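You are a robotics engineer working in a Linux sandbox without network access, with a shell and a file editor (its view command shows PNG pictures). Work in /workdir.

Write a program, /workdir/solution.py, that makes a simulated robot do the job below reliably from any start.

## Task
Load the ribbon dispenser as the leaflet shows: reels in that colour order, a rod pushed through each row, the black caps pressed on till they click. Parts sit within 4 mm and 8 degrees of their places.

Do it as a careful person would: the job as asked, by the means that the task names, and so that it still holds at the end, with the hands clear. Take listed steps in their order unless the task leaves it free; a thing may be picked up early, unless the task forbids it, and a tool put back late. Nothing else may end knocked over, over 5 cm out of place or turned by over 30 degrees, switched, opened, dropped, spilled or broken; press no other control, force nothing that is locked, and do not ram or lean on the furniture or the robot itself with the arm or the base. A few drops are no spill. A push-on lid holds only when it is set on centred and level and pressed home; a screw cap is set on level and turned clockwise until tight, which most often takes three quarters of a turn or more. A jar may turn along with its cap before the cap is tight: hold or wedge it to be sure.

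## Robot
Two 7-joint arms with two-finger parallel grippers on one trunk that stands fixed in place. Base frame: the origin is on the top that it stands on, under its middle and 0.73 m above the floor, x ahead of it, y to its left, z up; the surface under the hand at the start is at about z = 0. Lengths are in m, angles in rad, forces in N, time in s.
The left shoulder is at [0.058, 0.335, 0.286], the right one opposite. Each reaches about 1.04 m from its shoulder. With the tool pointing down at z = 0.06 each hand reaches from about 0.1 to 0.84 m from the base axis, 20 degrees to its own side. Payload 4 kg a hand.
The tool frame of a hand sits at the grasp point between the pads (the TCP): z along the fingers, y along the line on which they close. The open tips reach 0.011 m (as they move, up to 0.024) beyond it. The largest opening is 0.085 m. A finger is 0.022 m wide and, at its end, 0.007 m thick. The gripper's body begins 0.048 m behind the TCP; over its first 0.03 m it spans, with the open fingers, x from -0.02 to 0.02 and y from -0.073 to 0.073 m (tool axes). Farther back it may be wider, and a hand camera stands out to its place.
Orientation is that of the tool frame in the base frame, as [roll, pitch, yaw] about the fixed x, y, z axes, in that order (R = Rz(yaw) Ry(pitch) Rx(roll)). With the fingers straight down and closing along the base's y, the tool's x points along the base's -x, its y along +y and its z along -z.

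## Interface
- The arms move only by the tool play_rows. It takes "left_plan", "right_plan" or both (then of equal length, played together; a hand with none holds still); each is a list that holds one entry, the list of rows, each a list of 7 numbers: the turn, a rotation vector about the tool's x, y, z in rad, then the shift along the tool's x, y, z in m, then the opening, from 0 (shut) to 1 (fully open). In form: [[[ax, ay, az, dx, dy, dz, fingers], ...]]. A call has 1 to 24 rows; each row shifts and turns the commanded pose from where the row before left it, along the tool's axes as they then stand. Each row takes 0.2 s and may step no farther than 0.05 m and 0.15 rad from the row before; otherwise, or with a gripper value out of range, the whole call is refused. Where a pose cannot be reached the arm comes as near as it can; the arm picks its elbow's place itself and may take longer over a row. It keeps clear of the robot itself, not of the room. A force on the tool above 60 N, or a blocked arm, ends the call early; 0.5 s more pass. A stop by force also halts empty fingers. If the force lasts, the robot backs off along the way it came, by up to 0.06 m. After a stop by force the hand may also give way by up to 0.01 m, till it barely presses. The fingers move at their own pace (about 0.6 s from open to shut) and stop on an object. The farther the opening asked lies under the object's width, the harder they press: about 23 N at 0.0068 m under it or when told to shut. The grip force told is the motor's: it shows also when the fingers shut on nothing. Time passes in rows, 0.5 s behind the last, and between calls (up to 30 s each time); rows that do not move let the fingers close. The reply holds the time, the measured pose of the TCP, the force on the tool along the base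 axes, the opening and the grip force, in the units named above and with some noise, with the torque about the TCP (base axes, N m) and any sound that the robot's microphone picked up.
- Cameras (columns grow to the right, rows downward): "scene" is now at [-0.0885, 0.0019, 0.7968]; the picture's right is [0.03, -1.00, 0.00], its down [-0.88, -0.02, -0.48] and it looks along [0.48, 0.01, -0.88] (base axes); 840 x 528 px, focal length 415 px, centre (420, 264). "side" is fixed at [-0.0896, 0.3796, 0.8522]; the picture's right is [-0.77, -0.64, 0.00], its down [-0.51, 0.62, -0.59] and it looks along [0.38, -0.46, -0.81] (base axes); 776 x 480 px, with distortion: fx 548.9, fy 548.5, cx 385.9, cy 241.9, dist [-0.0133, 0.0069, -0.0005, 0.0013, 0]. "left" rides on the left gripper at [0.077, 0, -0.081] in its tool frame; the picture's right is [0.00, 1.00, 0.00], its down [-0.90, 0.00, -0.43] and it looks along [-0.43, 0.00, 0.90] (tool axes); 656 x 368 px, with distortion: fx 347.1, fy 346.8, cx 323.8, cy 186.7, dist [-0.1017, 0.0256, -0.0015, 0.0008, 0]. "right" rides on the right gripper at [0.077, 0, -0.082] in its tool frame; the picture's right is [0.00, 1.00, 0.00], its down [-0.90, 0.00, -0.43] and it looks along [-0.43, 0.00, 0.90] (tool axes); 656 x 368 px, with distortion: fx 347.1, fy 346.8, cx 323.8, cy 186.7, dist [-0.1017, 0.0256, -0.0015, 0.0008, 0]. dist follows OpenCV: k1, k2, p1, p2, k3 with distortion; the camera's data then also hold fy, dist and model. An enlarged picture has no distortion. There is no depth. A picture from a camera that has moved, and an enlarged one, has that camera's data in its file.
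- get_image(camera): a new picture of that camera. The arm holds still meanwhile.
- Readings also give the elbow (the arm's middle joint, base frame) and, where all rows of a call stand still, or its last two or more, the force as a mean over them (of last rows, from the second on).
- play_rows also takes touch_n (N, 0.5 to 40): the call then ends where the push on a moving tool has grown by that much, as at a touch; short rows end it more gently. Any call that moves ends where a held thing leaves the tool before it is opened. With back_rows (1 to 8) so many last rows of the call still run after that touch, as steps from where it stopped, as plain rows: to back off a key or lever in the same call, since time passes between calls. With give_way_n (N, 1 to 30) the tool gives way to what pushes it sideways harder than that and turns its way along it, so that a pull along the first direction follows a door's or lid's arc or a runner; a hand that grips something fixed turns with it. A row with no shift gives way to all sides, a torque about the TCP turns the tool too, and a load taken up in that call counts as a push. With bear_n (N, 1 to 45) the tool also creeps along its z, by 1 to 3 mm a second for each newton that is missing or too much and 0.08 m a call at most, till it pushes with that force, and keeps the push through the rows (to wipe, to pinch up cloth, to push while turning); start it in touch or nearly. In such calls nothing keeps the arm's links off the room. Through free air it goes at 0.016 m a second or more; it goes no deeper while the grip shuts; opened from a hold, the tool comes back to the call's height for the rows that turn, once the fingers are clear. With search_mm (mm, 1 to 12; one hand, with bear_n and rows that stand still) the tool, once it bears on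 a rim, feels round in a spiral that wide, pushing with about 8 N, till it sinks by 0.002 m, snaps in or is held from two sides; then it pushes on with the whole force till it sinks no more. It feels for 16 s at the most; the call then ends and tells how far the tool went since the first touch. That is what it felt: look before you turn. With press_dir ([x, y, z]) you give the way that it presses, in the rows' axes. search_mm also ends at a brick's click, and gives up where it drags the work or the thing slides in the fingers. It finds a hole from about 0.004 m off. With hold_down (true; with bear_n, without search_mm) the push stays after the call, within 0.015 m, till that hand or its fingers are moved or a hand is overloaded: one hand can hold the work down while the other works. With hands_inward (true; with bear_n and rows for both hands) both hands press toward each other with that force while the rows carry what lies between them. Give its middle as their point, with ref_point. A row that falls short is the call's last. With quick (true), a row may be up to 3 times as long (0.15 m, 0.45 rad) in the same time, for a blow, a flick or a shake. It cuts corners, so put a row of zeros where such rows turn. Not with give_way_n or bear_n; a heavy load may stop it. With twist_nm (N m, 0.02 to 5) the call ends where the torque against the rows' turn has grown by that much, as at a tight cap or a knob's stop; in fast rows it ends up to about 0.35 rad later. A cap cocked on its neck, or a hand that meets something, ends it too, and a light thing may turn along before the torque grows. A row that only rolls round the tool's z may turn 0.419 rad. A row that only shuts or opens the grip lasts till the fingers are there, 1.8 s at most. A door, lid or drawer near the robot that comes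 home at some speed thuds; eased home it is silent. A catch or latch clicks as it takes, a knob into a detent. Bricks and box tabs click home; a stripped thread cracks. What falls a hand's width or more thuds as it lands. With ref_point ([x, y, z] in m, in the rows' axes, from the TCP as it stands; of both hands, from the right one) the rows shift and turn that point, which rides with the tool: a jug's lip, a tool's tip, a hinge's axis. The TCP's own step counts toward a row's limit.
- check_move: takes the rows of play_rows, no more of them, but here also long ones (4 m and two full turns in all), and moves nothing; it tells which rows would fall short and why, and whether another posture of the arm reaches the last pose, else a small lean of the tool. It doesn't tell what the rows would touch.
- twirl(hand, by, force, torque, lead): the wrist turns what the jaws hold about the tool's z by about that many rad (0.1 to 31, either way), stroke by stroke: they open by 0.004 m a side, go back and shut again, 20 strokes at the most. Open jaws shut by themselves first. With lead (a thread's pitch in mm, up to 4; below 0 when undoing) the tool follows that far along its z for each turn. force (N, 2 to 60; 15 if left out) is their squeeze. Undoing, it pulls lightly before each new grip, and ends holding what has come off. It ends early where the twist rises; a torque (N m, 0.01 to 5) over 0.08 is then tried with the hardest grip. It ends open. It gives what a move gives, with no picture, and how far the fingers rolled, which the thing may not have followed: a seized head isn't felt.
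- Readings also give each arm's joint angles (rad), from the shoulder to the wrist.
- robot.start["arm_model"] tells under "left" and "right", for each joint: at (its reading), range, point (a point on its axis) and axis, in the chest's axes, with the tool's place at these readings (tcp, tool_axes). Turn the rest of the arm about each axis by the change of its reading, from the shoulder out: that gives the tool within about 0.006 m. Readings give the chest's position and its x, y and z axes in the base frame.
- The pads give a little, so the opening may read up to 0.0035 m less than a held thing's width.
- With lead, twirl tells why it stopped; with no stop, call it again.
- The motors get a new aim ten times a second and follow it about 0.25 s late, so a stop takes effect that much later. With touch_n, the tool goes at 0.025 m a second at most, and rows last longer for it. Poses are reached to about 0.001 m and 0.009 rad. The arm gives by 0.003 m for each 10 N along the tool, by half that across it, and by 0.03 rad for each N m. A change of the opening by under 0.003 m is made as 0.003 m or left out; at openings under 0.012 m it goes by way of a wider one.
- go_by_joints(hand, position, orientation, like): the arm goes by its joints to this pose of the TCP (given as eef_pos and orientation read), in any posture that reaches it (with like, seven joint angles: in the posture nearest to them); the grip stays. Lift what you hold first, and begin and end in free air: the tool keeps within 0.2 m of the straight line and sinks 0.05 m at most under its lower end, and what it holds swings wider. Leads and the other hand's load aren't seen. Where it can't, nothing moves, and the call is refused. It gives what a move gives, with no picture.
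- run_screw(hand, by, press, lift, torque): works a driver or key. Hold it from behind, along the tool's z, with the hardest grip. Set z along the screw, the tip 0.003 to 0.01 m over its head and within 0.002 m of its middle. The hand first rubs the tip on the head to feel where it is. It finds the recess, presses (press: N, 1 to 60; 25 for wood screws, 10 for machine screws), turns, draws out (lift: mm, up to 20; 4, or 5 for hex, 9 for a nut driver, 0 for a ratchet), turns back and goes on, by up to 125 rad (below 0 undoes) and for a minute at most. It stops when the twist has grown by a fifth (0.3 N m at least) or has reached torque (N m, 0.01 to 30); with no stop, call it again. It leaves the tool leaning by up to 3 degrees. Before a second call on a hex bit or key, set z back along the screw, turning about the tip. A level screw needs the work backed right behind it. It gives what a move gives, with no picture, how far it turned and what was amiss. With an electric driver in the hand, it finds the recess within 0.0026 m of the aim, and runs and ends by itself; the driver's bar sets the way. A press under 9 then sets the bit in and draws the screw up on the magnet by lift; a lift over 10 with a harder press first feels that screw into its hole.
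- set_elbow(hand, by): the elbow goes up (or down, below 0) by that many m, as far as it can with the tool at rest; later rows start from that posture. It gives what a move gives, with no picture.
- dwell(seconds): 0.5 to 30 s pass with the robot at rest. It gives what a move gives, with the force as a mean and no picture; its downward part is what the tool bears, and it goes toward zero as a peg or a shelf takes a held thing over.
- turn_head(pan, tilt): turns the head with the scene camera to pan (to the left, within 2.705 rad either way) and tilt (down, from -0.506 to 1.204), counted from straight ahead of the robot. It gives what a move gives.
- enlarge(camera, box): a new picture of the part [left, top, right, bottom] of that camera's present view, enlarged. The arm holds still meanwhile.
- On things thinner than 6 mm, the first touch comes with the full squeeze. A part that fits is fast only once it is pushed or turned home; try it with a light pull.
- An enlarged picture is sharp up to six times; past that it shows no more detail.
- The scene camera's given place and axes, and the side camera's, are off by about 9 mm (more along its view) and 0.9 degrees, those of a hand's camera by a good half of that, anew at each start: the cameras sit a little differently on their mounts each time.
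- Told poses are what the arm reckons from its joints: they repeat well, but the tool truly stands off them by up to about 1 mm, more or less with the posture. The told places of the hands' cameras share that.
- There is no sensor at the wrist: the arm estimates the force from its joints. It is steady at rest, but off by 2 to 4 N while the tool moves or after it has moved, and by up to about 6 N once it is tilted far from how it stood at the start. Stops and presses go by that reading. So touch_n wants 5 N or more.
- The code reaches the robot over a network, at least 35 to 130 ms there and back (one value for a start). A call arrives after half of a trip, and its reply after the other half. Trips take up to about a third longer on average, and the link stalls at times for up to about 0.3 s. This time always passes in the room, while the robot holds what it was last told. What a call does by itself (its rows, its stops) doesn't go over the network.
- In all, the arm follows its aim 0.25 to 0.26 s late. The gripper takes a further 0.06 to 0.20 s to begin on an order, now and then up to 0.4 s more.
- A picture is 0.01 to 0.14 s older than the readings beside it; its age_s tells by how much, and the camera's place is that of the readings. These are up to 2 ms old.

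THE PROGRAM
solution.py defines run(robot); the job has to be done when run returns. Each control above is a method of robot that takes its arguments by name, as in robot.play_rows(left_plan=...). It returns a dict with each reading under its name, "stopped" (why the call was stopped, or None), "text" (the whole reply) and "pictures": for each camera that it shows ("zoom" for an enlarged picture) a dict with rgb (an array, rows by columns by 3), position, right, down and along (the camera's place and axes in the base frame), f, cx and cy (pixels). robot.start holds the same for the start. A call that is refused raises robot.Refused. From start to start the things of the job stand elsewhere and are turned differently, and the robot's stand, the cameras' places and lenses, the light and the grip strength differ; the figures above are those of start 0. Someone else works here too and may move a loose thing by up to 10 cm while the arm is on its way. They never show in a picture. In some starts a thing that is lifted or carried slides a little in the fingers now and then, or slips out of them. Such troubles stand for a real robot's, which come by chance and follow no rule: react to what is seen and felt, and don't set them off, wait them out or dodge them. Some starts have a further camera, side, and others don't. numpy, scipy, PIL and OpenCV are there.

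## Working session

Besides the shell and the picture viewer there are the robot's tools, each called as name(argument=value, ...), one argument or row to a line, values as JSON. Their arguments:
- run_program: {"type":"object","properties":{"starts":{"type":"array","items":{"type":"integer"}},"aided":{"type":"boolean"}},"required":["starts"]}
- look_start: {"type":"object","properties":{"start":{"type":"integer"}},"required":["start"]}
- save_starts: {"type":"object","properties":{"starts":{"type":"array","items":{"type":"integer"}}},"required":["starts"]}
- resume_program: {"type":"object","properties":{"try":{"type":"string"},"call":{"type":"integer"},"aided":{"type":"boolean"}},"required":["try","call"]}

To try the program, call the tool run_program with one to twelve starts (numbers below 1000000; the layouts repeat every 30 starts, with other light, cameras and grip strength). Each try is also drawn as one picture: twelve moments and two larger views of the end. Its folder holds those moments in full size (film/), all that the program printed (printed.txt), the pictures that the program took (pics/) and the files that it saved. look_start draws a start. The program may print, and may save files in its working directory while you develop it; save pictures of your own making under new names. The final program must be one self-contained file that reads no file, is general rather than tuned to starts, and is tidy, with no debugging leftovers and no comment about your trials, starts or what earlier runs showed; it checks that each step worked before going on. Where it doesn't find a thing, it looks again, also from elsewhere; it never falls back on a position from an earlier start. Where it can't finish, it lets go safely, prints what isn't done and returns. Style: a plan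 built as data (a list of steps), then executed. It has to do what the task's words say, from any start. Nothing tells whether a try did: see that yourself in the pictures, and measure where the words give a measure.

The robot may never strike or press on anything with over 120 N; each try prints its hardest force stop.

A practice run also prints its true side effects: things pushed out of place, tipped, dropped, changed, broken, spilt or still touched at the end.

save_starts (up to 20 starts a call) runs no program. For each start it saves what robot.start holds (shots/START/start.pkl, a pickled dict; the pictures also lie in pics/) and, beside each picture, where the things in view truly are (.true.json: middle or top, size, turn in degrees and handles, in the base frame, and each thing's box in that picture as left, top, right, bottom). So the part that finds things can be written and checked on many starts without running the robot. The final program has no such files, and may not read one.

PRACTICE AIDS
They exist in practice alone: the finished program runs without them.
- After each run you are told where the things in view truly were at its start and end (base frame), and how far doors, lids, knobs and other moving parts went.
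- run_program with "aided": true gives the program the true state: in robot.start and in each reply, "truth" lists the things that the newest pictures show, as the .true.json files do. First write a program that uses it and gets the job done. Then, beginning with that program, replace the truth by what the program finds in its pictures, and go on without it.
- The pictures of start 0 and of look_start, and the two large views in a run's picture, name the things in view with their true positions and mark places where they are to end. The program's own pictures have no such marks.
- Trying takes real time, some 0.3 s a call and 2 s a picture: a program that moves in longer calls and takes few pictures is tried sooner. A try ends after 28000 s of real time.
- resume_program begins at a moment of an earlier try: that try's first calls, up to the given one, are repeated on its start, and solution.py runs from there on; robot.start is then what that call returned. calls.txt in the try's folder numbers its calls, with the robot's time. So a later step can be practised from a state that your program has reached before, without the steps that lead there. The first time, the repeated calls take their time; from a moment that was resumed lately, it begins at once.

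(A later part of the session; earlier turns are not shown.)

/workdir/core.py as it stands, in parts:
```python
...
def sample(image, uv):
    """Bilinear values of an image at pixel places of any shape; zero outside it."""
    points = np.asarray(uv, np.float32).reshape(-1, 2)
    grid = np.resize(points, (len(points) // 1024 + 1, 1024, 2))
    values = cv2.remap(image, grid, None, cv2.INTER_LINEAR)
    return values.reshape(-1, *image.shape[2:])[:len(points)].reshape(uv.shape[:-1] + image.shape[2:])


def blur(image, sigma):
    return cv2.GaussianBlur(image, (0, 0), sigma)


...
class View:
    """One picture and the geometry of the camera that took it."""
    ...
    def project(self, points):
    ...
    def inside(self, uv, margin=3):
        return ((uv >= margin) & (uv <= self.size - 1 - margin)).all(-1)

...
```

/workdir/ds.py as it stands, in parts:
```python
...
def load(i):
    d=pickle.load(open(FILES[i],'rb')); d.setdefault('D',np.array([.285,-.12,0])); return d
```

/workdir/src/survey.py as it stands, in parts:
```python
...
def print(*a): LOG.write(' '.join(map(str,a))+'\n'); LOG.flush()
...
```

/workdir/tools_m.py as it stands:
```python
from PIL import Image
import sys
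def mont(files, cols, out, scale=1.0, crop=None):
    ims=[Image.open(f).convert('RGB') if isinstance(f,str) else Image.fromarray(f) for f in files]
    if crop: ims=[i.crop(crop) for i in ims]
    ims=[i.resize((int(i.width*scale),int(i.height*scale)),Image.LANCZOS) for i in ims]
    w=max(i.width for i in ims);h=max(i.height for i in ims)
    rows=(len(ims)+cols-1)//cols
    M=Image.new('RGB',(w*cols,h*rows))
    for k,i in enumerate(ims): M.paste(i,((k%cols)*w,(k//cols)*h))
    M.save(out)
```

```bash
cd /workdir; cat > t4.py <<'E'
import pickle,ds
from core import *
cal=pickle.load(open('cal.pkl','rb'))
REELS=dict(orange=(-43,160),blue=(-43,212),pink=(-43,264),green=(-43,316),teal=(52,160),yellow=(52,212),purple=(52,264),red=(52,316))
COL=dict(orange=(255,140,0),blue=(40,90,255),pink=(255,120,200),green=(0,170,0),teal=(0,190,190),yellow=(200,200,0),purple=(150,40,255),red=(255,0,0),wood=(130,80,30),board=(60,60,110),table=(160,160,120),cap=(0,0,0))
def chroma(rgb,grey):
    l=np.log((rgb+3)/grey); return np.stack([(l[...,0]-l[...,2])/2**.5,(2*l[...,1]-l[...,0]-l[...,2])/6**.5],-1)
rng=np.random.default_rng(0); S={}
ims=[np.full((700,760,3),255,np.uint8) for _ in range(2)]
for i in range(8):
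    d=ds.load(i); cams,Ds=cal[i]; D=d['D']
    for tag in ['z_left','z_right','l_yellow0','l_orange0','l_green0','l_cap1','r_rod0']:
        cam=cams[{'z':'scene','l':'left','r':'right'}[tag[0]]]; v=View(d[tag],cam); img=blur(v.rgb,1.0)
        P={}
        a=rng.uniform(-1.0,1.0,40); y=rng.uniform(-.006,.006,40)
        for n,(x0,y0) in REELS.items():
            c=D+[x0/1000,y0/1000,.036]; e=v.eye-c; b=a+np.arctan2(e[0],e[2])
            if tag[0]=='z' or n in tag or (tag=='l_yellow0' and n in('teal','blue','pink')) or (tag=='l_green0' and n=='red'): P[n]=c+np.c_[.023*np.sin(b),y,.023*np.cos(b)]
        if tag in('z_right','r_rod0'):
            t=rng.uniform(-.06,.08,40); P['wood']=D+np.c_[np.full(40,-.082),-.218+t,.027+.052*t]; P['table']=D+np.c_[rng.uniform(.135,.14,40),rng.uniform(-.3,-.2,40),np.zeros(40)]
            P['board']=D+np.c_[rng.uniform(-.05,.1,40),rng.uniform(-.3,-.1,40),np.full(40,.012)]
        if tag in('z_left','l_cap1'):
            P['cap']=D+[-.113,.124,.022]+rng.uniform(-.005,.005,(40,3)); P['board']=D+np.c_[rng.uniform(-.135,-.08,40),rng.uniform(.14,.16,40),np.full(40,.012)]
        for n,p in P.items():
            uv=v.project(p); c=chroma(sample(img,uv),cam.grey)[v.inside(uv)]; S.setdefault((n,tag[0]),[]).append(c)
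            for q in c: cv2.circle(ims[tag[0]!='z'],(int(330+q[0]*330),int(300-q[1]*330)),1,COL[n],-1)
for k in sorted(S):
    c=np.concatenate(S[k]); m=np.array([np.median(x,0) for x in S[k] if len(x)]); print(k,np.median(c,0).round(2),m.std(0).round(3),c.std(0).round(3))
from tools_m import mont; mont(ims,2,'v/a.png')
E
python3 t4.py
```

```text
('blue', 'l') [-0.58 -0.04] [0.047 0.006] [0.127 0.013]
('blue', 'z') [-0.65 -0.04] [0.026 0.007] [0.071 0.017]
('board', 'l') [-0.11 -0.08] [0.018 0.005] [0.032 0.013]
('board', 'r') [-0.07 -0.07] [0.036 0.017] [0.043 0.018]
('board', 'z') [-0.09 -0.08] [0.027 0.007] [0.037 0.011]
('cap', 'l') [-0.13 -0.05] [0.015 0.009] [0.03  0.015]
('cap', 'z') [-0.13 -0.06] [0.011 0.01 ] [0.024 0.012]
('green', 'l') [-0.1   0.39] [0.012 0.012] [0.043 0.088]
('green', 'z') [-0.12  0.43] [0.013 0.017] [0.023 0.071]
('orange', 'l') [ 0.63 -0.01] [0.038 0.015] [0.139 0.035]
('orange', 'z') [0.72 0.03] [0.025 0.007] [0.093 0.034]
('pink', 'l') [ 0.09 -0.1 ] [0.022 0.055] [0.075 0.113]
('pink', 'z') [ 0.1  -0.28] [0.013 0.011] [0.02  0.021]
('purple', 'z') [-0.27 -0.36] [0.01 0.01] [0.03  0.039]
('red', 'l') [ 0.46 -0.39] [0.023 0.011] [0.101 0.073]
('red', 'z') [ 0.5  -0.43] [0.028 0.012] [0.083 0.059]
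('table', 'r') [0.13 0.02] [0.041 0.017] [0.048 0.021]
('table', 'z') [0.13 0.02] [0.023 0.007] [0.04  0.015]
('teal', 'l') [-0.57  0.33] [0.047 0.026] [0.125 0.065]
('teal', 'z') [-0.63  0.34] [0.011 0.011] [0.086 0.048]
('wood', 'r') [0.3  0.02] [0.046 0.018] [0.05  0.018]
('wood', 'z') [0.28 0.02] [0.03  0.012] [0.035 0.013]
('yellow', 'l') [0.64 0.25] [0.037 0.024] [0.144 0.065]
('yellow', 'z') [0.66 0.28] [0.025 0.012] [0.083 0.046]
```

View /workdir/v/a.png

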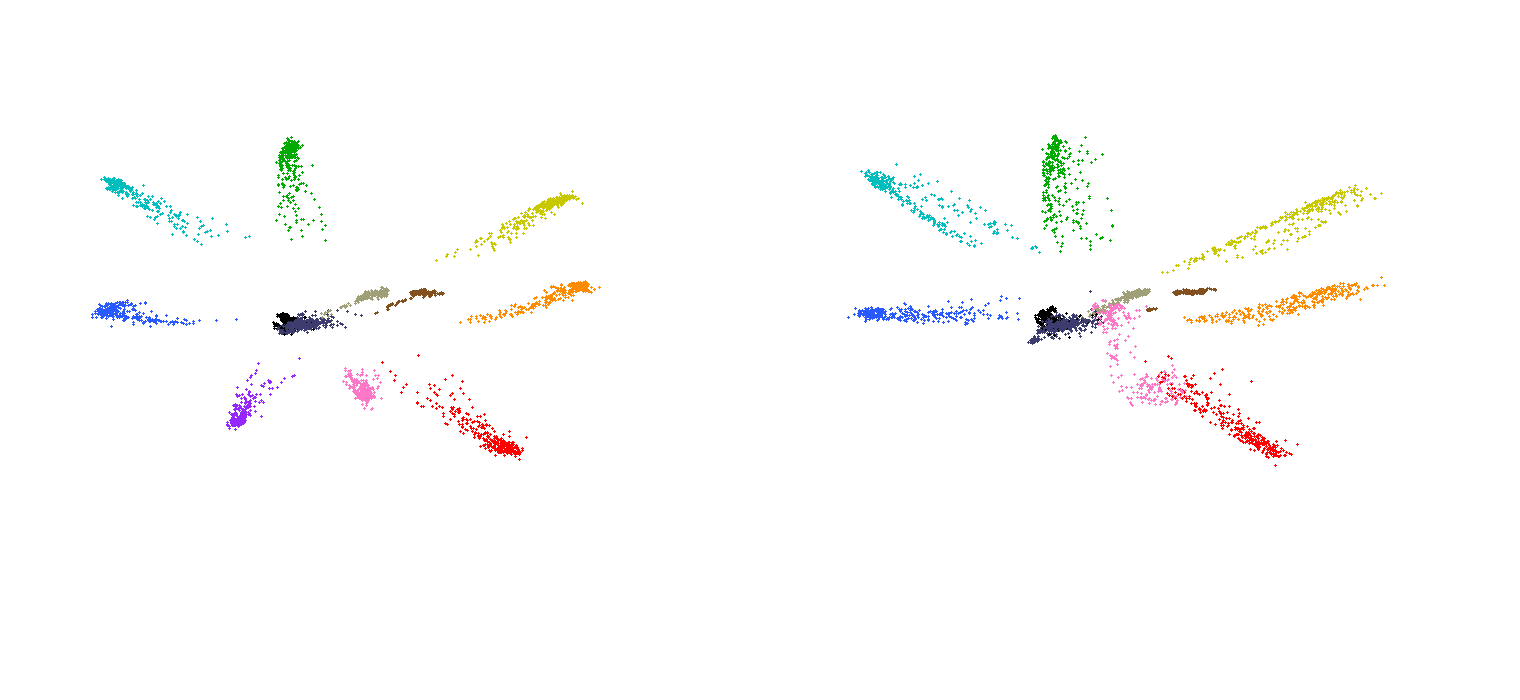

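```bash
cd /workdir; ls -la . parts src; cat parts/a_base.py parts/b_view.py
```

```text
.:
total 108
drwxr-xr-x  9 agent agent  4096 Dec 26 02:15 .
drwxr-xr-x 22 root  root   4096 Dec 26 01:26 ..
-rw-r--r--  1 agent agent  4753 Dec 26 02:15 cal.pkl
-rw-r--r--  1 agent agent   448 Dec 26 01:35 cal0.npy
-rw-r--r--  1 agent agent 12589 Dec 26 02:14 core.py
-rw-r--r--  1 agent agent   230 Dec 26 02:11 ds.py
-rw-r--r--  1 agent agent  3331 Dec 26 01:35 fit0.py
-rw-r--r--  1 agent agent  2029 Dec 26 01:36 lib0.py
-rw-r--r--  1 agent agent   226 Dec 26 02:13 mk.py
drwxr-xr-x  2 agent agent  4096 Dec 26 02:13 parts
drwxr-xr-x  2 agent agent  4096 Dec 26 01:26 pics
drwxr-xr-x 41 agent agent  4096 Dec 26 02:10 runs
drwxr-xr-x 32 agent agent  4096 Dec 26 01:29 shots
-rw-r--r--  1 agent agent  6871 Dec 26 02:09 solution.py
drwxr-xr-x  2 agent agent  4096 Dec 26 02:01 src
drwxr-xr-x  3 agent agent  4096 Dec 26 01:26 start0
-rw-r--r--  1 agent agent  2382 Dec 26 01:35 t1.py
-rw-r--r--  1 agent agent  1643 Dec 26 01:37 t2.py
-rw-r--r--  1 agent agent  2433 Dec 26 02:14 t3.py
-rw-r--r--  1 agent agent  2261 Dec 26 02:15 t4.py
-rw-r--r--  1 agent agent   531 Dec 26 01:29 tools_m.py
drwxr-xr-x  2 agent agent  4096 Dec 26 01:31 v

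parts:
total 28
drwxr-xr-x 2 agent agent 4096 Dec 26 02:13 .
drwxr-xr-x 9 agent agent 4096 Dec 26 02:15 ..
-rw-r--r-- 1 agent agent 2199 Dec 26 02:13 a_base.py
-rw-r--r-- 1 agent agent 5137 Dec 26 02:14 b_view.py
-rw-r--r-- 1 agent agent 5253 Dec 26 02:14 c_dispenser.py

src:
total 32
drwxr-xr-x 2 agent agent  4096 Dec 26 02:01 .
drwxr-xr-x 9 agent agent  4096 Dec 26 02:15 ..
-rw-r--r-- 1 agent agent  3398 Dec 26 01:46 m0.py
-rw-r--r-- 1 agent agent  4557 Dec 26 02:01 m1.py
-rw-r--r-- 1 agent agent 10020 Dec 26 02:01 survey.py
"""Load the ribbon dispenser: reels in the leaflet's order, two rods, two caps.

Lengths are in metres and angles in radians. The dispenser's frame has its origin on the
table under its middle, x away from the robot and y along the rods, from head to cap.
"""
from dataclasses import dataclass, field

import cv2
import numpy as np
from scipy.optimize import least_squares, linear_sum_assignment
from scipy.spatial.transform import Rotation

X, Y, Z = np.eye(3)


class Trouble(Exception):
    """An action did not come out as meant; the step may be tried again."""


# ---------------------------------------------------------------- geometry

def turn(vector):
    return Rotation.from_rotvec(vector).as_matrix()


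def rotvec(matrix):
    return Rotation.from_matrix(matrix).as_rotvec()


def norm(v):
    return np.linalg.norm(v, axis=-1)


def unit(v):
    return v / (norm(v)[..., None] + 1e-12)


def flat(v):
    return v * [1, 1, 0]


def heading(angle):
    return np.array([np.cos(angle), np.sin(angle), 0.0])


def angle_between(a, b):
    return np.arccos(np.clip(unit(a) @ unit(b), -1, 1))


def frame(x, z=-Z):
    """Axes with this x, and z as near to the given one as it can be."""
    x = unit(x)
    z = unit(z - (z @ x) * x)
    return np.column_stack([x, np.cross(z, x), z])


def swing(a, b):
    """The shortest rotation that takes direction a to direction b."""
    return turn(unit(np.cross(a, b)) * angle_between(a, b))


def box(x, y, z):
    return np.sort([x, y, z], axis=1).T


def box_distance(points, boxes):
    """Signed distance of each point from the nearest of the boxes."""
    out = np.maximum(boxes[:, 0] - points[:, None], points[:, None] - boxes[:, 1])
    return (norm(np.maximum(out, 0)) + np.minimum(out.max(2), 0)).min(1)


def hidden(points, eye, boxes):
    """Which of the points a box hides from the eye."""
    ray = eye - points + 1e-9
    start = points + 0.0008 * unit(ray)
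    near = (boxes[:, 0] + 1e-4 - start[:, None]) / ray[:, None]
    far = (boxes[:, 1] - 1e-4 - start[:, None]) / ray[:, None]
    enter, leave = np.minimum(near, far).max(2), np.maximum(near, far).min(2)
    return ((leave > np.maximum(enter, 0)) & (enter < 1)).any(1)


# ---------------------------------------------------------------- pictures

def sample(image, uv):
    """Bilinear values of an image at pixel places of any shape; zero outside it."""
    points = np.asarray(uv, np.float32).reshape(-1, 2)
    grid = np.resize(points, (len(points) // 1024 + 1, 1024, 2))
    values = cv2.remap(image, grid, None, cv2.INTER_LINEAR)
    return values.reshape(-1, *image.shape[2:])[:len(points)].reshape(uv.shape[:-1] + image.shape[2:])


def blur(image, sigma):
    return cv2.GaussianBlur(image, (0, 0), sigma)


def peaks(score, count, apart):
    """The highest places of a map as (value, row, column), at least so many cells apart."""
    score, found = score.copy(), []
    for _ in range(count):
        row, column = np.unravel_index(np.argmax(score), score.shape)
        found.append((score[row, column], row, column))
        cv2.circle(score, (int(column), int(row)), apart, float(score.min()), -1)
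    return found


@dataclass
class Camera:
    """What is learnt about a camera: how it sits off its told place, and its picture of grey."""
    name: str
    mount: np.ndarray = field(default_factory=lambda: np.zeros(6))
    grey: np.ndarray = field(default_factory=lambda: np.ones(3))


class View:
    """One picture and the geometry of the camera that took it."""

    def __init__(self, picture, camera):
        self.camera = camera
        self.rgb = np.asarray(picture["rgb"], np.float32)
        self.tone = blur(np.sqrt(self.rgb + 4), 0.9)
        self.size = np.array(self.rgb.shape[1::-1])
        self.told_eye = np.array(picture["position"], float)
        u, _, vt = np.linalg.svd(np.array([picture[k] for k in ("right", "down", "along")], float).T)
        self.told_axes = u @ vt
        self.focal = np.array([picture["f"], picture.get("fy", picture["f"])], float)
        self.centre = np.array([picture["cx"], picture["cy"]], float) - 0.5
        self.lens = np.array(picture.get("dist", np.zeros(5)), float)

    @property
    def eye(self):
        return self.told_eye + self.told_axes @ self.camera.mount[:3]

    @property
    def axes(self):
        return self.told_axes @ turn(self.camera.mount[3:])

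    def project(self, points):
        local = (points - self.eye) @ self.axes
        xy = local[..., :2] / np.maximum(local[..., 2:], 0.005)
        if self.lens.any():
            k1, k2, p1, p2 = self.lens[:4]
            x, y = xy[..., 0], xy[..., 1]
            r2 = np.minimum(x * x + y * y, 3)
            xy = xy * (1 + k1 * r2 + k2 * r2 * r2)[..., None] + np.stack(
                [2 * p1 * x * y + p2 * (r2 + 2 * x * x), 2 * p2 * x * y + p1 * (r2 + 2 * y * y)], -1)
        return xy * self.focal + self.centre

    def ray(self, uv):
        xy = cv2.undistortPoints(np.array([[(uv - self.centre) / self.focal]], float), np.eye(3), self.lens)
        return unit(self.axes @ [*xy[0, 0], 1])

    def on_level(self, uv, z):
        ray = self.ray(uv)
        return self.eye + ray * (z - self.eye[2]) / ray[2]

    def inside(self, uv, margin=3):
        return ((uv >= margin) & (uv <= self.size - 1 - margin)).all(-1)

    def scale(self, point):
        """Pixels per metre at that point."""
        return self.focal[0] / ((point - self.eye) @ self.axes[:, 2])

    def edge_strength(self, uv, normal, width=1.0):
        """From 0 to 1, how clearly an edge with that normal runs through each place."""
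        slope = norm(sample(self.tone, uv + width * normal) - sample(self.tone, uv - width * normal))
        return slope / (slope + 1.0) * self.inside(uv)

    def best_shift(self, uv, normal, span):
        """The shift that lays the outline of a bright thing best on the picture."""
        steps = np.linspace(-span, span, 31)
        shifts = np.stack(np.meshgrid(steps, steps), -1).reshape(-1, 1, 2)
        light, out = blur(self.tone.mean(2), max(1, span / 20)), max(1.5, span / 12) * normal
        drop = sample(light, uv + shifts - out) - sample(light, uv + shifts + out)
        return shifts[np.argmax((np.tanh(drop) * self.inside(uv + shifts, 6)).sum(1))]

    def nearest_edges(self, uv, normal, span):
        """For each place, the offset of the best edge along its normal, and whether there is one."""
        steps = np.arange(-span - 1, span + 1.01, 0.5)
        tangent = normal[:, ::-1] * [-1, 1]
        line = uv[:, None] + steps[:, None] * normal[:, None]
        profile = sum(sample(self.tone, line + k * tangent[:, None]) for k in range(-2, 3)) / 5
        slope, steps = norm(profile[:, 2:] - profile[:, :-2]), steps[1:-1]
        best = np.clip(np.argmax(slope * np.exp(-0.5 * (steps / span) ** 2), 1), 1, len(steps) - 2)
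        a, b, c = (slope[np.arange(len(uv)), best + k] for k in (-1, 0, 1))
        offset = steps[best] + 0.25 * np.clip((a - c) / np.minimum(a - 2 * b + c, -1e-6), -2, 2)
        return offset, (b >= np.maximum(a, c)) & (b > 0.2)


def plane_grid(origin, u, v, half_u, half_v, cell):
    """Points of a plane, rows along u and columns along v."""
    a, b = np.arange(-half_u, half_u, cell), np.arange(-half_v, half_v, cell)
    return origin + a[:, None, None] * u + b[None, :, None] * v
```

```bash
cd /workdir; cat parts/c_dispenser.py; cat ds.py; cat t3.py; cat tools_m.py
```

```text
# ---------------------------------------------------------------- the dispenser

BOARD_Z, WALL_Z, AXLE_Z = 0.012, 0.060, 0.042
ROW_X, PITCH, WALL_IN, WALL_OUT = 0.040, 0.0318, 0.063, 0.073
WALLS = [box((-0.07, 0.07), (s * WALL_IN, s * WALL_OUT), (BOARD_Z, WALL_Z)) for s in (1, -1)]
RAILS = [box((s * a, s * b), (-WALL_IN, WALL_IN), (BOARD_Z, 0.0284))
         for s in (1, -1) for a, b in ((0.0102, 0.0187), (0.062, 0.0706))]
DIVIDERS = [box((s * 0.0187, s * 0.0615), (k * PITCH - 0.0053, k * PITCH + 0.0053), (BOARD_Z, 0.0336))
            for s in (1, -1) for k in (-1, 0, 1)]
SOLIDS = np.array(WALLS + RAILS + DIVIDERS)
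EDGE_SPAN = 0.0025  # neighbouring edges lie farther apart than twice this


def top_edges(boxes, along_x, along_y):
    """Points on the upper edges of boxes, each with its edge's direction, clockwise from above."""
    return [(np.where(way, low + t * (high - low), [*corner[:2], high[2]]), sense * way)
            for low, high in boxes for way, count, senses in ((X, along_x, (-1, 1)), (Y, along_y, (1, -1)))
            for corner, sense in zip((low, high), senses) for t in (np.arange(count) + 1) / (count + 1)]


EDGE_POINTS, EDGE_WAYS = map(np.array, zip(*top_edges(WALLS, 18, 3), *top_edges(RAILS, 0, 14),
                                           *top_edges(DIVIDERS, 5, 0)))


class Dispenser:
    """Where the dispenser stands, as x, y and yaw."""

    def __init__(self, place):
        self.place = np.array(place, float)

    @property
    def axes(self):
        return turn(self.place[2] * Z)

    def at(self, local):
        return np.asarray(local) @ self.axes.T + flat(self.place)

    def local(self, points):
        return (points - flat(self.place)) @ self.axes

    def edges_in(self, view, span, cover):
        """The model's edge points that the view should show, with the edges found near them."""
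        points = self.at(EDGE_POINTS)
        uv = view.project(points)
        normal = unit(view.project(self.at(EDGE_POINTS + 1e-4 * EDGE_WAYS)) - uv)[:, ::-1] * [1, -1]
        shown = view.inside(uv, 5) & ~hidden(EDGE_POINTS, self.local(view.eye), SOLIDS) & ~cover(points, view)
        index = np.flatnonzero(shown)
        uv, normal, scale = uv[index], normal[index], view.scale(points.mean(0))
        if span > EDGE_SPAN:
            uv = uv + view.best_shift(uv, normal, span * scale)
        offset, found = view.nearest_edges(uv, normal, max(2, min(span, EDGE_SPAN) * scale))
        return index[found], (uv + offset[:, None] * normal)[found], normal[found], len(index)

    def fit(self, views, spans, place_sigma, mount_sigma=(0, 0), cover=lambda points, view: False):
        """Fits the place, and the mount of the views' camera, to the edges. Tells how many agree."""
        camera = views[0].camera
        sigma = np.r_[place_sigma, place_sigma, 5 * place_sigma, np.repeat(mount_sigma, 3)]
        first, x = np.r_[self.place, camera.mount], np.zeros(9)

        def misses(x):
            self.place, camera.mount = np.split(first + x * sigma, [3])
            return np.concatenate([((v.project(self.at(EDGE_POINTS[i])) - uv) * n).sum(1) / v.scale(flat(self.place))
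                                   for v, (i, uv, n, _) in zip(views, seen)])

        for span in spans:
            seen = [self.edges_in(view, span, cover) for view in views]
            miss = misses(x)
            slope = np.array([(misses(x + 1e-3 * e) - miss) / 1e-3 for e in np.eye(9)]).T
            step = np.zeros(9)
            for _ in range(8):
                weight = 1 / (1 + ((miss + slope @ step) / max(0.0002, min(span, EDGE_SPAN) / 4)) ** 2) / 0.0004 ** 2
                step = -np.linalg.solve(slope.T @ (slope * weight[:, None]) + np.eye(9), slope.T @ (weight * miss) + x)
            x = x + step
            miss = misses(x)
        return np.sum(abs(miss) < 0.0006) / max(40, sum(entry[3] for entry in seen))

    def grey(self, views):
        """The colour in which these views show the grey tops of the walls."""
        points = self.at([[x, y, WALL_Z] for x in np.linspace(-0.06, 0.06, 13) for y in (-0.068, 0.068)])
        values = [sample(v.rgb, uv)[v.inside(uv)] for v in views for uv in [v.project(points)]]
        return np.median(np.concatenate(values), 0) + 1


def dispenser_guesses(view):
    """Places where the view shows two pale bars as long and as far apart as the walls."""
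    pale, cell, found = np.log(blur(view.rgb.min(2), 0.7) + 10), 0.002, []
    for yaw in np.radians(np.arange(-45, 46, 3)):
        grid = plane_grid(np.array([0.38, 0, WALL_Z]), heading(yaw), heading(yaw + np.pi / 2), 0.45, 0.6, cell)
        top = sample(pale, view.project(grid))
        ridge = np.tanh(top - np.maximum(np.roll(top, 9, 1), np.roll(top, -9, 1)))
        beyond = cv2.blur(ridge, (3, 9))
        bar = cv2.blur(ridge, (3, 69)) - 0.1 * (np.roll(beyond, 41, 0) + np.roll(beyond, -41, 0))
        score = np.minimum(np.roll(bar, 34, 1), np.roll(bar, -34, 1))
        found += [(value, *grid[row, column, :2], yaw) for value, row, column in peaks(score, 3, 25)]
    guesses = []
    for _, *place in sorted(found, reverse=True):
        if all(norm(np.subtract(place, other)[:2]) > 0.05 for other in guesses):
            guesses.append(place)
    return guesses[:3]


import pickle,glob,numpy as np
FILES=sorted(glob.glob('/workdir/runs/014*/data.pkl'))+['/workdir/runs/013_start36/data.pkl']
def load(i):
    d=pickle.load(open(FILES[i],'rb')); d.setdefault('D',np.array([.285,-.12,0])); return d
import time,pickle,ds
from core import *
np.set_printoptions(precision=1,suppress=True,linewidth=200)
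import sys
if 'all' in sys.argv:
  import json
  for i in range(30):
    s=pickle.load(open(f'shots/{i}/start.pkl','rb')); T=json.load(open(f'shots/{i}/pics/000_scene.true.json'))
    T=T if isinstance(T,list) else T.get('things',T)
    y=[t for t in T if 'yellow' in t['name']][0]; D=np.array(y.get('centre',y.get('middle')))-[.052,.212,.036]
    g=dispenser_guesses(View(s['pictures']['scene'],Camera('scene'))); print(i,(np.array(g[0])-flat(D))*1000,end=';')
cal={}
for i in range(len(ds.FILES)):
    d=ds.load(i); t0=time.time(); cams={k:Camera(k) for k in('scene','left','right')}
    g=dispenser_guesses(View(d['scene'],cams['scene'])); D=Dispenser(g[0]); e0=(D.place-d['D'])*1000
    zs=[View(d['z_disp'],cams['scene'])]
    a=D.fit(zs,[.012,.008,.004,.002,.001],.02,(.006,.01)); e1=(D.place-d['D'])*1000; out=[]
    Ds={}
    for side in('left','right'):
        vs=[View(d[side[0]+'_cal%d'%k],cams[side]) for k in range(4)]
        H=Dispenser(d['D']*[1,1,0]+[.001,0,0]); b=H.fit(vs,[.02,.01,.005,.002,.002,.001,.001],.02,(.004,.008)); cams[side].grey=H.grey(vs); Ds[side]=H
        if i==2 and side=='right':
            ims=[]
            for v in vs:
                im=cv2.resize(v.rgb.astype(np.uint8),None,fx=2,fy=2,interpolation=cv2.INTER_CUBIC); ix,uv,n,_=H.edges_in(v,.001,lambda p,v:False); P=v.project(H.at(EDGE_POINTS[ix])); r=((P-uv)*n).sum(1)/v.scale(flat(H.place))
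                for p,e in zip(P,r): cv2.circle(im,(int((p[0]*2+.5)*16),int((p[1]*2+.5)*16)),24,(0,255,0) if abs(e)<.0006 else (255,0,0),-1,cv2.LINE_AA,4)
                ims.append(im[:,280:1030])
            from tools_m import mont; mont(ims,2,'v/a.png')
        out+=[round(b,2),(H.place-d['D'])*1000,cams[side].mount*1000,cams[side].grey]
    cams['scene'].mount=np.zeros(6); H=Ds['left']
    # scene mount against the left hand's dispenser
    v=zs[0]; D=Dispenser(g[0]); D.fit(zs,[.012,.008,.004,.002],.02); p=v.project(D.at([0,0,.04])); cams['scene'].mount[3:]=v.told_axes.T@rotvec(swing(v.ray(p),unit(H.at([0,0,.04])-v.eye)))
    a2=H.fit(zs,[.004,.003,.002,.001,.001],0,(.006,.01)); cams['scene'].grey=H.grey(zs)
    print('\n',i,e0,round(a,2),e1,round(a2,2),cams['scene'].mount*1000,cams['scene'].grey,round(time.time()-t0,1)); print('    ',*out[:4]); print('    ',*out[4:]); cal[i]=(cams,Ds)
pickle.dump(cal,open('cal.pkl','wb'))
from PIL import Image
import sys
def mont(files, cols, out, scale=1.0, crop=None):
    ims=[Image.open(f).convert('RGB') if isinstance(f,str) else Image.fromarray(f) for f in files]
    if crop: ims=[i.crop(crop) for i in ims]
    ims=[i.resize((int(i.width*scale),int(i.height*scale)),Image.LANCZOS) for i in ims]
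    w=max(i.width for i in ims);h=max(i.height for i in ims)
    rows=(len(ims)+cols-1)//cols
    M=Image.new('RGB',(w*cols,h*rows))
    for k,i in enumerate(ims): M.paste(i,((k%cols)*w,(k//cols)*h))
    M.save(out)
```

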